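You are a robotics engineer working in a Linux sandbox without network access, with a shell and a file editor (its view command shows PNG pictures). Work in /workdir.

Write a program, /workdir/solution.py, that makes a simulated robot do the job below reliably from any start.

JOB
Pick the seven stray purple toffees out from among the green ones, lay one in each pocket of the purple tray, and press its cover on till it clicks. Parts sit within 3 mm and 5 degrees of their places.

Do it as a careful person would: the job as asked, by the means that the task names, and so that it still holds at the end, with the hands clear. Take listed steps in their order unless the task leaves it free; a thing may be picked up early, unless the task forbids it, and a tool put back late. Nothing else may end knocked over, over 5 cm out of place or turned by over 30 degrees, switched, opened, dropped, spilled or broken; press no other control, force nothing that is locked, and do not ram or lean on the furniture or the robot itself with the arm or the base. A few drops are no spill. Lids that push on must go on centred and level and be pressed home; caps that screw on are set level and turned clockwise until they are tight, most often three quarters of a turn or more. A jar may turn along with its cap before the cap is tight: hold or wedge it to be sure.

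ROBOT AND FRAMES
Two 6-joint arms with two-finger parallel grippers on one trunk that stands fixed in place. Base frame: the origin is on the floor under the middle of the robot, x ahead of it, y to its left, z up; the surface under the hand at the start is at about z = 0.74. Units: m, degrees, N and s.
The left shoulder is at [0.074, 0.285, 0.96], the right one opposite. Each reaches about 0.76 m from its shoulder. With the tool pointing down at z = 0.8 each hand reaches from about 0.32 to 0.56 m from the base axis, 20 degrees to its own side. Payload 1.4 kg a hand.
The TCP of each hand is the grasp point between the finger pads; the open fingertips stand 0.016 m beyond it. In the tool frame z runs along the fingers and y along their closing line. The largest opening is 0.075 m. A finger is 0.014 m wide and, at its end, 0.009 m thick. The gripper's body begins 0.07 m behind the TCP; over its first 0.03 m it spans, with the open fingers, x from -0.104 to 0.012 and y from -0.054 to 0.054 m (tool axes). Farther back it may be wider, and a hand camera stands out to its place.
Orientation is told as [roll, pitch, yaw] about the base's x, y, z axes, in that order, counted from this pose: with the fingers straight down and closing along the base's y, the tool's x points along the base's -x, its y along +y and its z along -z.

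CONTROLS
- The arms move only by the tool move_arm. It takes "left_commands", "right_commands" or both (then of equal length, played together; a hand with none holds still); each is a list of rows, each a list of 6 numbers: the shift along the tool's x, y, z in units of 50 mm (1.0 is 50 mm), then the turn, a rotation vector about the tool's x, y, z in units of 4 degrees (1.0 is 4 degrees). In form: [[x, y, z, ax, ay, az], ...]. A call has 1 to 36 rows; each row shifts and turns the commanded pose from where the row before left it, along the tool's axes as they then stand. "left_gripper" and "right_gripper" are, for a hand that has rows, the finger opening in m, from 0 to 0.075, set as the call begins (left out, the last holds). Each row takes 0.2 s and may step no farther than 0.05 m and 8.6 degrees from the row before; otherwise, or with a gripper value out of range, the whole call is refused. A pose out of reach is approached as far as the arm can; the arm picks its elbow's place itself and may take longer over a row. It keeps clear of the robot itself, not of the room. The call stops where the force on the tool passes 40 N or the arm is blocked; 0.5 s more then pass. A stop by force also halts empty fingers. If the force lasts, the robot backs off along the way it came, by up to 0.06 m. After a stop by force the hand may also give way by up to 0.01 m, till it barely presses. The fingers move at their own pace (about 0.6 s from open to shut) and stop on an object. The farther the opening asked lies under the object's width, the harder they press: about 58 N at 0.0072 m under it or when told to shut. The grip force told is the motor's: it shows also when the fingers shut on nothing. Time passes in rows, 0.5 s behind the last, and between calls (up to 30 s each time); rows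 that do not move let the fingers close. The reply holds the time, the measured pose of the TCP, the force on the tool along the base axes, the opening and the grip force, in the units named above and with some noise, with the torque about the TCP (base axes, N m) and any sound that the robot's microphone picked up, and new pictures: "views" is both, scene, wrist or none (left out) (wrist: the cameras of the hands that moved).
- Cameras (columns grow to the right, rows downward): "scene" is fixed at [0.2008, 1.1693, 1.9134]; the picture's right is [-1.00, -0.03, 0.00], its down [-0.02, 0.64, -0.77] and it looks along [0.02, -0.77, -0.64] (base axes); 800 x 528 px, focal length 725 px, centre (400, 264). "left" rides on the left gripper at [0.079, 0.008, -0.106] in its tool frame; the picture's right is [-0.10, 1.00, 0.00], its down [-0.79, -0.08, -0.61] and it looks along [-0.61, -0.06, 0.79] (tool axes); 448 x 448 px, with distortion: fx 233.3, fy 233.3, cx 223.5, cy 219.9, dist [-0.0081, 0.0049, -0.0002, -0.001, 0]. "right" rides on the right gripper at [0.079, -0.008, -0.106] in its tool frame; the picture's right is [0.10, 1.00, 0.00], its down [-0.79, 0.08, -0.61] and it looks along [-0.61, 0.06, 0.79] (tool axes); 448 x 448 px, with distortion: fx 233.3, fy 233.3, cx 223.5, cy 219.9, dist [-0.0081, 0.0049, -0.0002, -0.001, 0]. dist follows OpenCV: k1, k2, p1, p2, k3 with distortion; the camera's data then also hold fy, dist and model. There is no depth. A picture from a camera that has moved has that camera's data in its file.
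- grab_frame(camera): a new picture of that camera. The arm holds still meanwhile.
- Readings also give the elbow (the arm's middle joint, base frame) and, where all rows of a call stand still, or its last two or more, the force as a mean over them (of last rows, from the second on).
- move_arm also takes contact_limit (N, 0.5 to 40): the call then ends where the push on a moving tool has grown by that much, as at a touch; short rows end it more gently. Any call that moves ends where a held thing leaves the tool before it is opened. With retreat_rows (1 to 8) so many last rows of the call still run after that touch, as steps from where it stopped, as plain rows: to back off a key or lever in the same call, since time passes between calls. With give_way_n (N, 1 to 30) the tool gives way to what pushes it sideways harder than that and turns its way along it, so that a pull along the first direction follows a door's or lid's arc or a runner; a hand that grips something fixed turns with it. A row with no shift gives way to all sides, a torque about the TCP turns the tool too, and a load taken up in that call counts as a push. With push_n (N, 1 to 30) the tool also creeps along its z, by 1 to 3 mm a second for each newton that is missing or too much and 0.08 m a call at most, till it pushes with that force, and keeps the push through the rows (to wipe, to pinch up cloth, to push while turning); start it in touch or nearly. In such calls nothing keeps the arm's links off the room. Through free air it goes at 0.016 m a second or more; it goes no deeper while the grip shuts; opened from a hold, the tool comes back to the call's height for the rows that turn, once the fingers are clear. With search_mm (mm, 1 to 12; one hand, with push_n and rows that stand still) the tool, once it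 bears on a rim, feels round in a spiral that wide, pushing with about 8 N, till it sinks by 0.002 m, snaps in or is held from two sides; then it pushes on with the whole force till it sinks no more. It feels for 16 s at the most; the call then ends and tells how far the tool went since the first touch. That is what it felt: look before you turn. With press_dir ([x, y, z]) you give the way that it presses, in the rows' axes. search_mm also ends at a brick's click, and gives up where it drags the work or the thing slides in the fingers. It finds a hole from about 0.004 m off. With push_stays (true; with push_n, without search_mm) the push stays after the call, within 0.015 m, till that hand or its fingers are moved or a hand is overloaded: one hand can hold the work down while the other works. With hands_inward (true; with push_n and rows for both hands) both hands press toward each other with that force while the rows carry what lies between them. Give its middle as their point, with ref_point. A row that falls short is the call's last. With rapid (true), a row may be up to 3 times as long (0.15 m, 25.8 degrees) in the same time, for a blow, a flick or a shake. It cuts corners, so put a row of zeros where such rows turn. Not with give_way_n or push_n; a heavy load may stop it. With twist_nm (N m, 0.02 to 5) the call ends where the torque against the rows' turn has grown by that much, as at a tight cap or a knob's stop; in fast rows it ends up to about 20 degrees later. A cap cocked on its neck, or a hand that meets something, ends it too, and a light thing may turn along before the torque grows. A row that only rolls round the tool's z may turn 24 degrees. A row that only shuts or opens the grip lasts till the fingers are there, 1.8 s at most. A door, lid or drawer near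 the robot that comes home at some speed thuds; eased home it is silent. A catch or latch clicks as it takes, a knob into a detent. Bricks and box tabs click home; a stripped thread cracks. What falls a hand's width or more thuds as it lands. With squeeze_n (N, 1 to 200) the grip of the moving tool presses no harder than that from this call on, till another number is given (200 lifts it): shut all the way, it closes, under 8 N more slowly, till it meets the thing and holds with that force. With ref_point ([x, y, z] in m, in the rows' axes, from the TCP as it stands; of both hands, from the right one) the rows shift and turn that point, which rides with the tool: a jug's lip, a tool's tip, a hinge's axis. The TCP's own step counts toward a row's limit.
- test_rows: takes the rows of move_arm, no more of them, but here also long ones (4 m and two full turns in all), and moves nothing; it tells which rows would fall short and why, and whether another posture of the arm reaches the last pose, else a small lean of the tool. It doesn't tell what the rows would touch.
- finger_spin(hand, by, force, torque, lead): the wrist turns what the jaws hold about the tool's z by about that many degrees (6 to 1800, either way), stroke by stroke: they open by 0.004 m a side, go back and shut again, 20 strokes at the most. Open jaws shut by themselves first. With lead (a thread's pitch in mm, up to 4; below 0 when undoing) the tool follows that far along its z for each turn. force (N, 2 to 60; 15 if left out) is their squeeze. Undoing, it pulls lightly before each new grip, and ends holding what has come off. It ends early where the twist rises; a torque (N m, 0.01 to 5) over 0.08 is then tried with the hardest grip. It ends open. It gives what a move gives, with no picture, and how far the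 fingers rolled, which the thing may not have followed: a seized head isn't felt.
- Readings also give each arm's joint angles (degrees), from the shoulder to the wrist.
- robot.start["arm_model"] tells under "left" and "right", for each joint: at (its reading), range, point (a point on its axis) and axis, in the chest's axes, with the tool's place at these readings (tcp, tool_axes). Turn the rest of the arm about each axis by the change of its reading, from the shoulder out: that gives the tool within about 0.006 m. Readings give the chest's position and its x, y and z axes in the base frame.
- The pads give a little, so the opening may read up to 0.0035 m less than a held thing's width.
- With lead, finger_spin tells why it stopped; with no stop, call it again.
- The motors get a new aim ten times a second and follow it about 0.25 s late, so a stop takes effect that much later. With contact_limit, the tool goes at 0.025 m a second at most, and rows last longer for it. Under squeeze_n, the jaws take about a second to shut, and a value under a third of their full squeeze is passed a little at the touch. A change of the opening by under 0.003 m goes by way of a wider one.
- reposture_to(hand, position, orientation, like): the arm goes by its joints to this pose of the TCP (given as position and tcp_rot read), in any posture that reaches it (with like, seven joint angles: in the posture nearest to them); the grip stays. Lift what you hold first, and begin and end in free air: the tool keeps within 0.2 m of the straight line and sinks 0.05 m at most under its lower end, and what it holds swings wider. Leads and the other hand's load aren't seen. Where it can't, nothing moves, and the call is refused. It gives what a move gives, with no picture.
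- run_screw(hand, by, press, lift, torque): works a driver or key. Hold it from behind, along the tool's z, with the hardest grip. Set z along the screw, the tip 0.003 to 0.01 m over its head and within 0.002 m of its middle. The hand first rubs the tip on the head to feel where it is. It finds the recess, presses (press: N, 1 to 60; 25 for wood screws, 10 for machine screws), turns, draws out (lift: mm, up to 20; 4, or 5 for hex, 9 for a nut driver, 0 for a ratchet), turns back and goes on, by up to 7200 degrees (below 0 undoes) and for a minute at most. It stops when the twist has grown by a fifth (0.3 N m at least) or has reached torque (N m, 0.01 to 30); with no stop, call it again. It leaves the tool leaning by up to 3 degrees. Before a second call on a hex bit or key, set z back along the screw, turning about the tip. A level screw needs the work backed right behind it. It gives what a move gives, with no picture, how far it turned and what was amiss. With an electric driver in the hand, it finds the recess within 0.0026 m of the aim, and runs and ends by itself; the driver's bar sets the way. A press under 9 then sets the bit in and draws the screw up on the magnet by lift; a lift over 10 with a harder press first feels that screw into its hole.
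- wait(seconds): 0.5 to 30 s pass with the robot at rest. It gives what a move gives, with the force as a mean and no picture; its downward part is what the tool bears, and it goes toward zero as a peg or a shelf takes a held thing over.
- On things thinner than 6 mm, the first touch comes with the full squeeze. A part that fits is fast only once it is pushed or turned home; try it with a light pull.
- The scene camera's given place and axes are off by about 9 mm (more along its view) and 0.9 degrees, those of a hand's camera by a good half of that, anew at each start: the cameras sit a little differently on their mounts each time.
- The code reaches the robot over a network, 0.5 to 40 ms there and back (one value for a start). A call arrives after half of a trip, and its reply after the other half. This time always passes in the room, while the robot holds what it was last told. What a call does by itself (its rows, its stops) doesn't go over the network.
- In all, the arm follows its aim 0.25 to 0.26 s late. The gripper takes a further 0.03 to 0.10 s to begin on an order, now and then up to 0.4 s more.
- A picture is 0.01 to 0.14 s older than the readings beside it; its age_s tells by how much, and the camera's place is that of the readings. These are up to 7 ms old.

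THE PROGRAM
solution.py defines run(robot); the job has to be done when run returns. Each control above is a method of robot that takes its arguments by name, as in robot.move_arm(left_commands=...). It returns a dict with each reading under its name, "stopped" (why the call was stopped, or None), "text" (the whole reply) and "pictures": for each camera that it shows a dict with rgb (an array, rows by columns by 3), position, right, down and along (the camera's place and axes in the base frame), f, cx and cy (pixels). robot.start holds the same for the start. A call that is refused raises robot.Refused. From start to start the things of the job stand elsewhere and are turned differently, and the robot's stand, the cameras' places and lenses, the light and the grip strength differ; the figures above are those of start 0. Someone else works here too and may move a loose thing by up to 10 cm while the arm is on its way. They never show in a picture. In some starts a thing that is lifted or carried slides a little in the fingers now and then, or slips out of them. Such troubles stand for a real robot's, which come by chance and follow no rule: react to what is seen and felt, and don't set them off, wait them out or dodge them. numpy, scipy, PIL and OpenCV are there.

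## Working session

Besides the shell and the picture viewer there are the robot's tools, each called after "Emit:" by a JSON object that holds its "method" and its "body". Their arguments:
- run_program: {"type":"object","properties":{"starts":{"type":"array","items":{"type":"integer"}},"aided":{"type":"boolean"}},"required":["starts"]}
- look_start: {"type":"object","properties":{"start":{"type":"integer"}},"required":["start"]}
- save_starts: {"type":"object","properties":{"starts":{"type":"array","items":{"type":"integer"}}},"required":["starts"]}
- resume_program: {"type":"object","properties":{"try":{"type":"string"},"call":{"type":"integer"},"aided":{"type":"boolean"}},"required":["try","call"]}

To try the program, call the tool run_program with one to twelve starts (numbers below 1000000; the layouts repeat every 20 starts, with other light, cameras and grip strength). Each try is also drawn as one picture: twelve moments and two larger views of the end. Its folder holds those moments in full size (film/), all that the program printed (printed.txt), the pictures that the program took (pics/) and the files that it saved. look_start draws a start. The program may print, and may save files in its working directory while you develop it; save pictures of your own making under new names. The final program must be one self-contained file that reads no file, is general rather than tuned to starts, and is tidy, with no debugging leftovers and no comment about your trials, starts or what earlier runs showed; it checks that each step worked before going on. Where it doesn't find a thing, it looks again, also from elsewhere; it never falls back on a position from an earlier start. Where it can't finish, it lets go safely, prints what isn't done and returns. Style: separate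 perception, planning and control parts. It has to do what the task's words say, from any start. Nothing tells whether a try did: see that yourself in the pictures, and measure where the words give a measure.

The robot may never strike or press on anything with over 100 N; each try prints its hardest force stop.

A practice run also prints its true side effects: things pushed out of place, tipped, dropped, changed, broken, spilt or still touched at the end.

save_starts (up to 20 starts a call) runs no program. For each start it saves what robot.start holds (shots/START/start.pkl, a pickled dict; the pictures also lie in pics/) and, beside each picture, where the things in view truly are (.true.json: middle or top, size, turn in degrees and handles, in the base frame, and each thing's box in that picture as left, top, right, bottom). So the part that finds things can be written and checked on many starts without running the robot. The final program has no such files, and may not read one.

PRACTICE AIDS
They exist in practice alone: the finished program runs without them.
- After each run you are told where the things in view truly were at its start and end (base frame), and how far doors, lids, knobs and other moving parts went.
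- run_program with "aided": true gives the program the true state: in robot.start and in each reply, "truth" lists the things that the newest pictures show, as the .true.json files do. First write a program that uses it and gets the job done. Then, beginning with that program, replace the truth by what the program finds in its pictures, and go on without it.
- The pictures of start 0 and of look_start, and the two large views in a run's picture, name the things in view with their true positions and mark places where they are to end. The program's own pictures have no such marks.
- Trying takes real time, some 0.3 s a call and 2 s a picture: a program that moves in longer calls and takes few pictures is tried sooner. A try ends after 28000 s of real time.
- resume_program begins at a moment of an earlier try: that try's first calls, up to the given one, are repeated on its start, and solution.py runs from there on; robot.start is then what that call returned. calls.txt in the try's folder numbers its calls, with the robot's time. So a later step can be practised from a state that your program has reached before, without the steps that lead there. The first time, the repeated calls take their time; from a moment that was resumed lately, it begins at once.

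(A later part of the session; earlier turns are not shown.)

Emit:
{"method": "run_program", "body": {"starts": [2,15,7,11,12,5,3,18,10,8]}}

```text
start 2: the program ran to its end; ended at 136 s after 111 calls; force stops 0; side effects: none; picture: runs/025_start2/film.png
truly, at the start (base frame, m): tasting tray middle [0.268, -0.294, 0.747], turned -89.0 degrees; purple toffee middle [0.244, 0.125, 0.752], turned 176.0 degrees; purple toffee middle [0.25, -0.022, 0.752], turned 172.0 degrees; purple toffee middle [0.335, 0.171, 0.752], turned -7.0 degrees; purple toffee middle [0.327, 0.072, 0.752], turned 138.0 degrees; purple toffee middle [0.341, -0.066, 0.752], turned -79.0 degrees; purple toffee middle [0.405, 0.131, 0.752], turned 13.0 degrees; purple toffee middle [0.429, 0.02, 0.752], turned -173.0 degrees; tray cover middle [0.507, -0.297, 0.765], turned 129.0 degrees; stand post middle [0.293, 0.375, 0.795], turned -90.0 degrees; lollipop sign middle [0.385, 0.34, 0.807], turned -90.0 degrees; stand post middle [0.293, 0.305, 0.795], turned -90.0 degrees; parts holder middle [0.338, 0.34, 0.75], turned -90.0 degrees; stand base middle [0.318, 0.565, 0.753], turned -90.0 degrees; green toffee middle [0.255, 0.181, 0.752], turned -85.0 degrees; stand shelf middle [0.193, 0.565, 0.749], turned -90.0 degrees
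truly, at the end (base frame, m): tasting tray middle [0.268, -0.294, 0.747], turned -89.0 degrees; purple toffee middle [0.244, 0.125, 0.752], turned 176.0 degrees; purple toffee middle [0.25, -0.022, 0.752], turned 172.0 degrees; purple toffee middle [0.335, 0.171, 0.752], turned -7.0 degrees; purple toffee middle [0.327, 0.072, 0.752], turned 138.0 degrees; purple toffee middle [0.341, -0.066, 0.752], turned -79.0 degrees; purple toffee middle [0.405, 0.131, 0.752], turned 13.0 degrees; purple toffee middle [0.429, 0.02, 0.752], turned -173.0 degrees; tray cover middle [0.268, -0.294, 0.771], turned 90.0 degrees; stand post middle [0.293, 0.375, 0.795], turned -90.0 degrees; lollipop sign middle [0.385, 0.34, 0.807], turned -90.0 degrees; stand post middle [0.293, 0.305, 0.795], turned -90.0 degrees; parts holder middle [0.338, 0.34, 0.75], turned -90.0 degrees; green toffee middle [0.263, -0.085, 0.752], turned 103.0 degrees; stand base middle [0.318, 0.565, 0.753], turned -90.0 degrees; green toffee middle [0.428, -0.077, 0.752], turned -90.0 degrees
placing [ 0.59578831 -0.24511798  0.73826778] 123.5876827069823 0.036000000000000004 19.999999999999996
True
True

start 15: the program ran to its end; ended at 152 s after 112 calls; force stops 0; side effects: none; picture: runs/025_start15/film.png
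truly, at the start (base frame, m): tasting tray middle [0.287, -0.291, 0.747], turned -88.0 degrees; purple toffee middle [0.254, 0.125, 0.752], turned 176.0 degrees; purple toffee middle [0.258, -0.022, 0.752], turned 172.0 degrees; purple toffee middle [0.345, 0.171, 0.752], turned -7.0 degrees; purple toffee middle [0.336, 0.072, 0.752], turned 138.0 degrees; purple toffee middle [0.349, -0.066, 0.752], turned -79.0 degrees; purple toffee middle [0.415, 0.131, 0.752], turned 13.0 degrees; purple toffee middle [0.438, 0.019, 0.752], turned -173.0 degrees; tray cover middle [0.551, -0.258, 0.765], turned -154.0 degrees; green toffee middle [0.275, 0.026, 0.752], turned -102.0 degrees; green toffee middle [0.258, 0.075, 0.752], turned 81.0 degrees; green toffee middle [0.349, -0.013, 0.752], turned -83.0 degrees; green toffee middle [0.358, 0.024, 0.752], turned 97.0 degrees; low sweet bin middle [0.347, 0.051, 0.765], turned -86.0 degrees; green toffee middle [0.27, -0.084, 0.752], turned 103.0 degrees; green toffee middle [0.329, 0.123, 0.752], turned -92.0 degrees
truly, at the end (base frame, m): tasting tray middle [0.287, -0.291, 0.747], turned -88.0 degrees; purple toffee middle [0.254, 0.125, 0.752], turned 176.0 degrees; purple toffee middle [0.258, -0.022, 0.752], turned 172.0 degrees; purple toffee middle [0.345, 0.171, 0.752], turned -7.0 degrees; purple toffee middle [0.336, 0.072, 0.752], turned 138.0 degrees; purple toffee middle [0.349, -0.066, 0.752], turned -79.0 degrees; purple toffee middle [0.415, 0.131, 0.752], turned 13.0 degrees; purple toffee middle [0.438, 0.019, 0.752], turned -173.0 degrees; tray cover middle [0.287, -0.291, 0.771], turned 92.0 degrees; stand post middle [0.293, 0.305, 0.795], turned -90.0 degrees; lollipop sign middle [0.385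, 0.34, 0.807], turned -90.0 degrees; parts holder middle [0.338, 0.34, 0.75], turned -90.0 degrees; green toffee middle [0.27, -0.084, 0.752], turned 103.0 degrees; green toffee middle [0.436, -0.078, 0.752], turned -90.0 degrees; green toffee middle [0.265, 0.181, 0.752], turned -85.0 degrees; green toffee middle [0.349, -0.013, 0.752], turned -83.0 degrees
placing [ 0.63323044 -0.21042226  0.73509017] 47.54914848128586 0.036000000000000004 35.99999999999999
Trying again: the cover has moved
Trying again: the grip missed the handle
False
True

start 7: the program ran to its end; ended at 150 s after 92 calls; force stops 0; side effects: none; picture: runs/025_start7/film.png
truly, at the start (base frame, m): tasting tray middle [0.335, -0.53, 0.747], turned -64.0 degrees; purple toffee middle [0.24, -0.134, 0.752], turned 172.0 degrees; purple toffee middle [0.235, -0.281, 0.752], turned 168.0 degrees; purple toffee middle [0.334, -0.094, 0.752], turned -11.0 degrees; purple toffee middle [0.319, -0.193, 0.752], turned 134.0 degrees; purple toffee middle [0.322, -0.331, 0.752], turned -83.0 degrees; purple toffee middle [0.401, -0.139, 0.752], turned 9.0 degrees; purple toffee middle [0.417, -0.252, 0.752], turned -177.0 degrees; tray cover middle [0.602, -0.401, 0.765], turned -100.0 degrees; stand post middle [0.343, 0.055, 0.795], turned -90.0 degrees; green toffee middle [0.255, -0.079, 0.752], turned -89.0 degrees; green toffee middle [0.315, -0.141, 0.752], turned -96.0 degrees; green toffee middle [0.242, -0.344, 0.752], turned 99.0 degrees; stand post middle [0.343, 0.125, 0.795], turned -90.0 degrees; green toffee middle [0.408, -0.349, 0.752], turned -94.0 degrees; green toffee middle [0.241, -0.185, 0.752], turned 77.0 degrees
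truly, at the end (base frame, m): tasting tray middle [0.335, -0.53, 0.747], turned -64.0 degrees; purple toffee middle [0.24, -0.134, 0.752], turned 172.0 degrees; purple toffee middle [0.235, -0.281, 0.752], turned 168.0 degrees; purple toffee middle [0.334, -0.094, 0.752], turned -11.0 degrees; purple toffee middle [0.319, -0.193, 0.752], turned 134.0 degrees; purple toffee middle [0.322, -0.331, 0.752], turned -83.0 degrees; purple toffee middle [0.401, -0.139, 0.752], turned 9.0 degrees; purple toffee middle [0.417, -0.252, 0.752], turned -177.0 degrees; tray cover middle [0.635, -0.444, 0.765], turned -115.0 degrees; green toffee middle [0.408, -0.349, 0.752], turned -94.0 degrees; stand shelf middle [0.243, 0.315, 0.749], turned -90.0 degrees; green toffee middle [0.413, -0.309, 0.752], turned 98.0 degrees; stand base middle [0.368, 0.315, 0.753], turned -90.0 degrees; stand post middle [0.343, 0.125, 0.795], turned -90.0 degrees; green toffee middle [0.397, -0.192, 0.752], turned -77.0 degrees; green toffee middle [0.326, -0.278, 0.752], turned -87.0 degrees
placing [ 0.66712445 -0.47835066  0.73937755] 52.77853649135097 0.036000000000000004 35.99999999999999
True
Trying again: the hand won't settle
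Trying again: the hand won't settle
Trying again: the hand won't settle
Trying again: the hand won't settle
False

start 11: the program ran to its end; ended at 180 s after 136 calls; force stops 0; side effects: none; picture: runs/025_start11/film.png
truly, at the start (base frame, m): tasting tray middle [0.277, -0.496, 0.747], turned -90.0 degrees; purple toffee middle [0.356, -0.102, 0.752], turned 162.0 degrees; purple toffee middle [0.325, -0.246, 0.752], turned 158.0 degrees; purple toffee middle [0.455, -0.079, 0.752], turned -21.0 degrees; purple toffee middle [0.423, -0.173, 0.752], turned 124.0 degrees; purple toffee middle [0.403, -0.31, 0.752], turned -93.0 degrees; purple toffee middle [0.514, -0.135, 0.752], turned -1.0 degrees; purple toffee middle [0.51, -0.249, 0.752], turned 173.0 degrees; tray cover middle [0.498, -0.56, 0.765], turned 108.0 degrees; stand post middle [0.343, 0.055, 0.795], turned -90.0 degrees; green toffee middle [0.322, -0.309, 0.752], turned 89.0 degrees; green toffee middle [0.38, -0.05, 0.752], turned -99.0 degrees; stand post middle [0.343, 0.125, 0.795], turned -90.0 degrees; green toffee middle [0.348, -0.152, 0.752], turned 67.0 degrees; lollipop sign middle [0.435, 0.09, 0.807], turned -90.0 degrees; parts holder middle [0.388, 0.09, 0.75], turned -90.0 degrees
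truly, at the end (base frame, m): tasting tray middle [0.276, -0.496, 0.747], turned -90.0 degrees; purple toffee middle [0.356, -0.102, 0.752], turned 162.0 degrees; purple toffee middle [0.325, -0.246, 0.752], turned 158.0 degrees; purple toffee middle [0.455, -0.079, 0.752], turned -21.0 degrees; purple toffee middle [0.423, -0.173, 0.752], turned 124.0 degrees; purple toffee middle [0.403, -0.31, 0.752], turned -93.0 degrees; purple toffee middle [0.514, -0.135, 0.752], turned -1.0 degrees; purple toffee middle [0.51, -0.249, 0.752], turned 173.0 degrees; tray cover middle [0.276, -0.496, 0.771], turned -90.0 degrees; green toffee middle [0.322, -0.309, 0.752], turned 89.0 degrees; stand shelf middle [0.243, 0.315, 0.749], turned -90.0 degrees; stand base middle [0.368, 0.315, 0.753], turned -90.0 degrees; green toffee middle [0.485, -0.343, 0.752], turned -104.0 degrees; green toffee middle [0.416, -0.258, 0.752], turned -97.0 degrees; green toffee middle [0.497, -0.304, 0.752], turned 88.0 degrees; stand post middle [0.343, 0.125, 0.795], turned -90.0 degrees
placing [ 0.57498723 -0.49244474  0.74150747] 120.61756560244106 0.036000000000000004 28.0
True
True

start 12: the program ran to its end; ended at 166 s after 127 calls; force stops 1, the hardest at 40 N; side effects: none; picture: runs/025_start12/film.png
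truly, at the start (base frame, m): tasting tray middle [0.283, -0.283, 0.747], turned -97.0 degrees; purple toffee middle [0.233, 0.146, 0.752], turned 170.0 degrees; purple toffee middle [0.224, 0.0, 0.752], turned 166.0 degrees; purple toffee middle [0.328, 0.184, 0.752], turned -13.0 degrees; purple toffee middle [0.31, 0.085, 0.752], turned 132.0 degrees; purple toffee middle [0.31, -0.053, 0.752], turned -85.0 degrees; purple toffee middle [0.394, 0.137, 0.752], turned 7.0 degrees; purple toffee middle [0.407, 0.023, 0.752], turned -179.0 degrees; tray cover middle [0.576, -0.266, 0.765], turned 177.0 degrees; green toffee middle [0.245, 0.045, 0.752], turned -108.0 degrees; green toffee middle [0.233, 0.095, 0.752], turned 75.0 degrees; green toffee middle [0.328, 0.035, 0.752], turned 91.0 degrees; low sweet bin middle [0.319, 0.064, 0.765], turned -92.0 degrees; green toffee middle [0.308, 0.137, 0.752], turned -98.0 degrees; green toffee middle [0.315, 0.0, 0.752], turned -89.0 degrees; green toffee middle [0.396, -0.074, 0.752], turned -96.0 degrees
truly, at the end (base frame, m): tasting tray middle [0.283, -0.283, 0.747], turned -97.0 degrees; purple toffee middle [0.233, 0.146, 0.752], turned 170.0 degrees; purple toffee middle [0.224, 0.0, 0.752], turned 166.0 degrees; purple toffee middle [0.328, 0.184, 0.752], turned -13.0 degrees; purple toffee middle [0.31, 0.085, 0.752], turned 132.0 degrees; purple toffee middle [0.31, -0.053, 0.752], turned -85.0 degrees; purple toffee middle [0.394, 0.137, 0.752], turned 7.0 degrees; purple toffee middle [0.407, 0.023, 0.752], turned -179.0 degrees; tray cover middle [0.283, -0.283, 0.771], turned -97.0 degrees; stand post middle [0.293, 0.375, 0.795], turned -90.0 degrees; lollipop sign middle [0.385, 0.34, 0.807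], turned -90.0 degrees; stand post middle [0.293, 0.305, 0.795], turned -90.0 degrees; parts holder middle [0.338, 0.34, 0.75], turned -90.0 degrees; green toffee middle [0.396, -0.074, 0.752], turned -96.0 degrees; green toffee middle [0.23, -0.064, 0.752], turned 97.0 degrees; green toffee middle [0.402, -0.034, 0.752], turned 96.0 degrees
placing [ 0.67521195 -0.2971741   0.73345963] 174.87177183919584 0.07200000000000001 35.99999999999999
True
True

start 5: the program ran to its end; ended at 166 s after 120 calls; force stops 0; side effects: none; picture: runs/025_start5/film.png
truly, at the start (base frame, m): tasting tray middle [0.242, -0.296, 0.747], turned -79.0 degrees; purple toffee middle [0.231, 0.143, 0.752], turned 176.0 degrees; purple toffee middle [0.235, -0.004, 0.752], turned 172.0 degrees; purple toffee middle [0.322, 0.189, 0.752], turned -7.0 degrees; purple toffee middle [0.313, 0.09, 0.752], turned 138.0 degrees; purple toffee middle [0.326, -0.048, 0.752], turned -79.0 degrees; purple toffee middle [0.392, 0.149, 0.752], turned 13.0 degrees; purple toffee middle [0.415, 0.037, 0.752], turned -173.0 degrees; tray cover middle [0.538, -0.272, 0.765], turned -20.0 degrees; green toffee middle [0.252, 0.044, 0.752], turned -102.0 degrees; green toffee middle [0.326, 0.005, 0.752], turned -83.0 degrees; green toffee middle [0.335, 0.042, 0.752], turned 97.0 degrees; green toffee middle [0.235, 0.093, 0.752], turned 81.0 degrees; low sweet bin middle [0.324, 0.069, 0.765], turned -86.0 degrees; green toffee middle [0.247, -0.066, 0.752], turned 103.0 degrees; green toffee middle [0.306, 0.141, 0.752], turned -92.0 degrees
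truly, at the end (base frame, m): tasting tray middle [0.242, -0.296, 0.747], turned -79.0 degrees; purple toffee middle [0.231, 0.143, 0.752], turned 176.0 degrees; purple toffee middle [0.235, -0.004, 0.752], turned 172.0 degrees; purple toffee middle [0.322, 0.189, 0.752], turned -7.0 degrees; purple toffee middle [0.313, 0.09, 0.752], turned 138.0 degrees; purple toffee middle [0.326, -0.048, 0.752], turned -79.0 degrees; purple toffee middle [0.392, 0.149, 0.752], turned 13.0 degrees; purple toffee middle [0.415, 0.037, 0.752], turned -173.0 degrees; tray cover middle [0.242, -0.296, 0.771], turned 101.0 degrees; stand post middle [0.293, 0.375, 0.795], turned -90.0 degrees; stand post middle [0.293, 0.305, 0.795], turned -90.0 degrees; lollipop sign middle [0.385, 0.34, 0.807], turned -90.0 degrees; parts holder middle [0.338, 0.34, 0.75], turned -90.0 degrees; green toffee middle [0.247, -0.066, 0.752], turned 103.0 degrees; stand base middle [0.318, 0.565, 0.753], turned -90.0 degrees; stand shelf middle [0.193, 0.565, 0.749], turned -90.0 degrees
placing [ 0.63616255 -0.25357112  0.73206614] 160.98559681048516 0.07200000000000001 28.0
True
True

start 3: the program ran to its end; ended at 176 s after 122 calls; force stops 0; side effects: none; picture: runs/025_start3/film.png
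truly, at the start (base frame, m): tasting tray middle [0.241, -0.348, 0.747], turned -88.0 degrees; purple toffee middle [0.252, 0.051, 0.752], turned 175.0 degrees; purple toffee middle [0.255, -0.096, 0.752], turned 171.0 degrees; purple toffee middle [0.344, 0.096, 0.752], turned -8.0 degrees; purple toffee middle [0.334, -0.004, 0.752], turned 137.0 degrees; purple toffee middle [0.346, -0.141, 0.752], turned -80.0 degrees; purple toffee middle [0.413, 0.055, 0.752], turned 12.0 degrees; purple toffee middle [0.435, -0.057, 0.752], turned -174.0 degrees; tray cover middle [0.511, -0.36, 0.765], turned 128.0 degrees; green toffee middle [0.273, -0.049, 0.752], turned -103.0 degrees; green toffee middle [0.256, 0.0, 0.752], turned 80.0 degrees; green toffee middle [0.346, -0.088, 0.752], turned -84.0 degrees; green toffee middle [0.356, -0.052, 0.752], turned 96.0 degrees; low sweet bin middle [0.344, -0.024, 0.765], turned -87.0 degrees; green toffee middle [0.267, -0.159, 0.752], turned 102.0 degrees; green toffee middle [0.327, 0.048, 0.752], turned -93.0 degrees
truly, at the end (base frame, m): tasting tray middle [0.241, -0.348, 0.747], turned -88.0 degrees; purple toffee middle [0.252, 0.051, 0.752], turned 175.0 degrees; purple toffee middle [0.255, -0.096, 0.752], turned 171.0 degrees; purple toffee middle [0.344, 0.096, 0.752], turned -8.0 degrees; purple toffee middle [0.334, -0.004, 0.752], turned 137.0 degrees; purple toffee middle [0.346, -0.141, 0.752], turned -80.0 degrees; purple toffee middle [0.413, 0.055, 0.752], turned 12.0 degrees; purple toffee middle [0.435, -0.057, 0.752], turned -174.0 degrees; tray cover middle [0.241, -0.348, 0.771], turned -88.0 degrees; green toffee middle [0.267, -0.159, 0.752], turned 102.0 degrees; lollipop sign middle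 [0.385, 0.24, 0.807], turned -90.0 degrees; stand post middle [0.293, 0.205, 0.795], turned -90.0 degrees; parts holder middle [0.338, 0.24, 0.75], turned -90.0 degrees; green toffee middle [0.433, -0.154, 0.752], turned -91.0 degrees; green toffee middle [0.346, -0.088, 0.752], turned -84.0 degrees; green toffee middle [0.435, -0.114, 0.752], turned 101.0 degrees
placing [ 0.59026289 -0.30346842  0.73593158] 126.37374037049908 0.036000000000000004 19.999999999999996
True
Trying again: the cover has moved
True

start 18: the program ran to its end; ended at 167 s after 137 calls; force stops 0; side effects: none; picture: runs/025_start18/film.png
truly, at the start (base frame, m): tasting tray middle [0.261, -0.305, 0.747], turned -97.0 degrees; purple toffee middle [0.284, 0.156, 0.752], turned 169.0 degrees; purple toffee middle [0.272, 0.009, 0.752], turned 165.0 degrees; purple toffee middle [0.379, 0.191, 0.752], turned -14.0 degrees; purple toffee middle [0.36, 0.093, 0.752], turned 131.0 degrees; purple toffee middle [0.357, -0.045, 0.752], turned -86.0 degrees; purple toffee middle [0.444, 0.143, 0.752], turned 6.0 degrees; purple toffee middle [0.455, 0.03, 0.752], turned -180.0 degrees; tray cover middle [0.505, -0.257, 0.765], turned -12.0 degrees; green toffee middle [0.294, 0.054, 0.752], turned -109.0 degrees; green toffee middle [0.282, 0.105, 0.752], turned 74.0 degrees; green toffee middle [0.277, -0.054, 0.752], turned 96.0 degrees; green toffee middle [0.363, 0.008, 0.752], turned -90.0 degrees; green toffee middle [0.376, 0.043, 0.752], turned 90.0 degrees; low sweet bin middle [0.368, 0.072, 0.765], turned -93.0 degrees; green toffee middle [0.358, 0.145, 0.752], turned -99.0 degrees
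truly, at the end (base frame, m): tasting tray middle [0.261, -0.305, 0.747], turned -97.0 degrees; purple toffee middle [0.284, 0.156, 0.752], turned 169.0 degrees; purple toffee middle [0.272, 0.009, 0.752], turned 165.0 degrees; purple toffee middle [0.379, 0.191, 0.752], turned -14.0 degrees; purple toffee middle [0.36, 0.093, 0.752], turned 131.0 degrees; purple toffee middle [0.357, -0.045, 0.752], turned -86.0 degrees; purple toffee middle [0.444, 0.143, 0.752], turned 6.0 degrees; purple toffee middle [0.455, 0.03, 0.752], turned -180.0 degrees; tray cover middle [0.261, -0.305, 0.771], turned 83.0 degrees; stand post middle [0.293, 0.375, 0.795], turned -90.0 degrees; lollipop sign middle [0.385, 0.34, 0.807], turned -90.0 degrees; stand post middle [0.293, 0.305, 0.795], turned -90.0 degrees; parts holder middle [0.338, 0.34, 0.75], turned -90.0 degrees; green toffee middle [0.277, -0.054, 0.752], turned 96.0 degrees; green toffee middle [0.301, 0.21, 0.752], turned -92.0 degrees; green toffee middle [0.442, -0.067, 0.752], turned -97.0 degrees
placing [ 0.59947112 -0.29094767  0.73199455] -170.75806782625855 0.07200000000000001 19.999999999999996
Trying again: the cover has moved
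True
True

start 10: the program ran to its end; ended at 132 s after 95 calls; force stops 0; side effects: none; picture: runs/025_start10/film.png
truly, at the start (base frame, m): tasting tray middle [0.23, -0.278, 0.747], turned -94.0 degrees; purple toffee middle [0.248, 0.109, 0.752], turned 178.0 degrees; purple toffee middle [0.259, -0.037, 0.752], turned 174.0 degrees; purple toffee middle [0.338, 0.159, 0.752], turned -5.0 degrees; purple toffee middle [0.333, 0.059, 0.752], turned 140.0 degrees; purple toffee middle [0.351, -0.078, 0.752], turned -77.0 degrees; purple toffee middle [0.409, 0.121, 0.752], turned 15.0 degrees; purple toffee middle [0.437, 0.01, 0.752], turned -171.0 degrees; tray cover middle [0.527, -0.282, 0.765], turned 6.0 degrees; green toffee middle [0.274, 0.011, 0.752], turned -100.0 degrees; green toffee middle [0.255, 0.059, 0.752], turned 83.0 degrees; green toffee middle [0.349, -0.025, 0.752], turned -81.0 degrees; green toffee middle [0.357, 0.012, 0.752], turned 99.0 degrees; low sweet bin middle [0.344, 0.039, 0.765], turned -84.0 degrees; green toffee middle [0.273, -0.099, 0.752], turned 105.0 degrees; green toffee middle [0.324, 0.11, 0.752], turned -90.0 degrees
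truly, at the end (base frame, m): tasting tray middle [0.23, -0.278, 0.747], turned -94.0 degrees; purple toffee middle [0.248, 0.109, 0.752], turned 178.0 degrees; purple toffee middle [0.259, -0.037, 0.752], turned 174.0 degrees; purple toffee middle [0.338, 0.159, 0.752], turned -5.0 degrees; purple toffee middle [0.333, 0.059, 0.752], turned 140.0 degrees; purple toffee middle [0.351, -0.078, 0.752], turned -77.0 degrees; purple toffee middle [0.409, 0.121, 0.752], turned 15.0 degrees; purple toffee middle [0.437, 0.01, 0.752], turned -171.0 degrees; tray cover middle [0.23, -0.278, 0.771], turned -94.0 degrees; lollipop sign middle [0.385, 0.34, 0.807], turned -90.0 degrees; stand post middle [0.293, 0.305, 0.795], turned -90.0 degrees; green toffee middle [0.273, -0.099, 0.752], turned 105.0 degrees; parts holder middle [0.338, 0.34, 0.75], turned -90.0 degrees; green toffee middle [0.439, -0.087, 0.752], turned -88.0 degrees; green toffee middle [0.349, -0.025, 0.752], turned -81.0 degrees; green toffee middle [0.274, 0.011, 0.752], turned -100.0 degrees
placing [ 0.62194939 -0.30533933  0.73452172] 24.33959839066999 0.036000000000000004 44.0
Trying again: the cover has moved
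Trying again: the cover has moved
False
True

start 8: the program ran to its end; ended at 163 s after 122 calls; force stops 0; side effects: none; picture: runs/025_start8/film.png
truly, at the start (base frame, m): tasting tray middle [0.25, -0.301, 0.747], turned -80.0 degrees; purple toffee middle [0.303, 0.105, 0.752], turned 172.0 degrees; purple toffee middle [0.297, -0.041, 0.752], turned 168.0 degrees; purple toffee middle [0.397, 0.145, 0.752], turned -11.0 degrees; purple toffee middle [0.382, 0.046, 0.752], turned 134.0 degrees; purple toffee middle [0.385, -0.092, 0.752], turned -83.0 degrees; purple toffee middle [0.464, 0.099, 0.752], turned 9.0 degrees; purple toffee middle [0.479, -0.014, 0.752], turned -177.0 degrees; tray cover middle [0.513, -0.289, 0.765], turned 28.0 degrees; green toffee middle [0.304, 0.054, 0.752], turned 77.0 degrees; green toffee middle [0.317, 0.004, 0.752], turned -106.0 degrees; green toffee middle [0.378, 0.098, 0.752], turned -96.0 degrees; low sweet bin middle [0.39, 0.025, 0.765], turned -90.0 degrees; green toffee middle [0.4, -0.003, 0.752], turned 93.0 degrees; green toffee middle [0.388, -0.039, 0.752], turned -87.0 degrees; green toffee middle [0.319, 0.16, 0.752], turned -89.0 degrees
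truly, at the end (base frame, m): tasting tray middle [0.25, -0.301, 0.747], turned -80.0 degrees; purple toffee middle [0.303, 0.105, 0.752], turned 172.0 degrees; purple toffee middle [0.297, -0.041, 0.752], turned 168.0 degrees; purple toffee middle [0.397, 0.145, 0.752], turned -11.0 degrees; purple toffee middle [0.382, 0.046, 0.752], turned 134.0 degrees; purple toffee middle [0.385, -0.092, 0.752], turned -83.0 degrees; purple toffee middle [0.464, 0.099, 0.752], turned 9.0 degrees; purple toffee middle [0.479, -0.014, 0.752], turned -177.0 degrees; tray cover middle [0.25, -0.301, 0.771], turned -79.0 degrees; stand post middle [0.293, 0.375, 0.795], turned -90.0 degrees; lollipop sign middle [0.385, 0.34, 0.807], turned -90.0 degrees; stand post middle [0.293, 0.305, 0.795], turned -90.0 degrees; green toffee middle [0.304, -0.105, 0.752], turned 99.0 degrees; parts holder middle [0.338, 0.34, 0.75], turned -90.0 degrees; stand base middle [0.318, 0.565, 0.753], turned -90.0 degrees; stand shelf middle [0.193, 0.565, 0.749], turned -90.0 degrees
placing [ 0.61216222 -0.30751099  0.73338584] 33.56202296407399 0.036000000000000004 28.0
True
Trying again: the cover has caught on the tray's edge
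True
```

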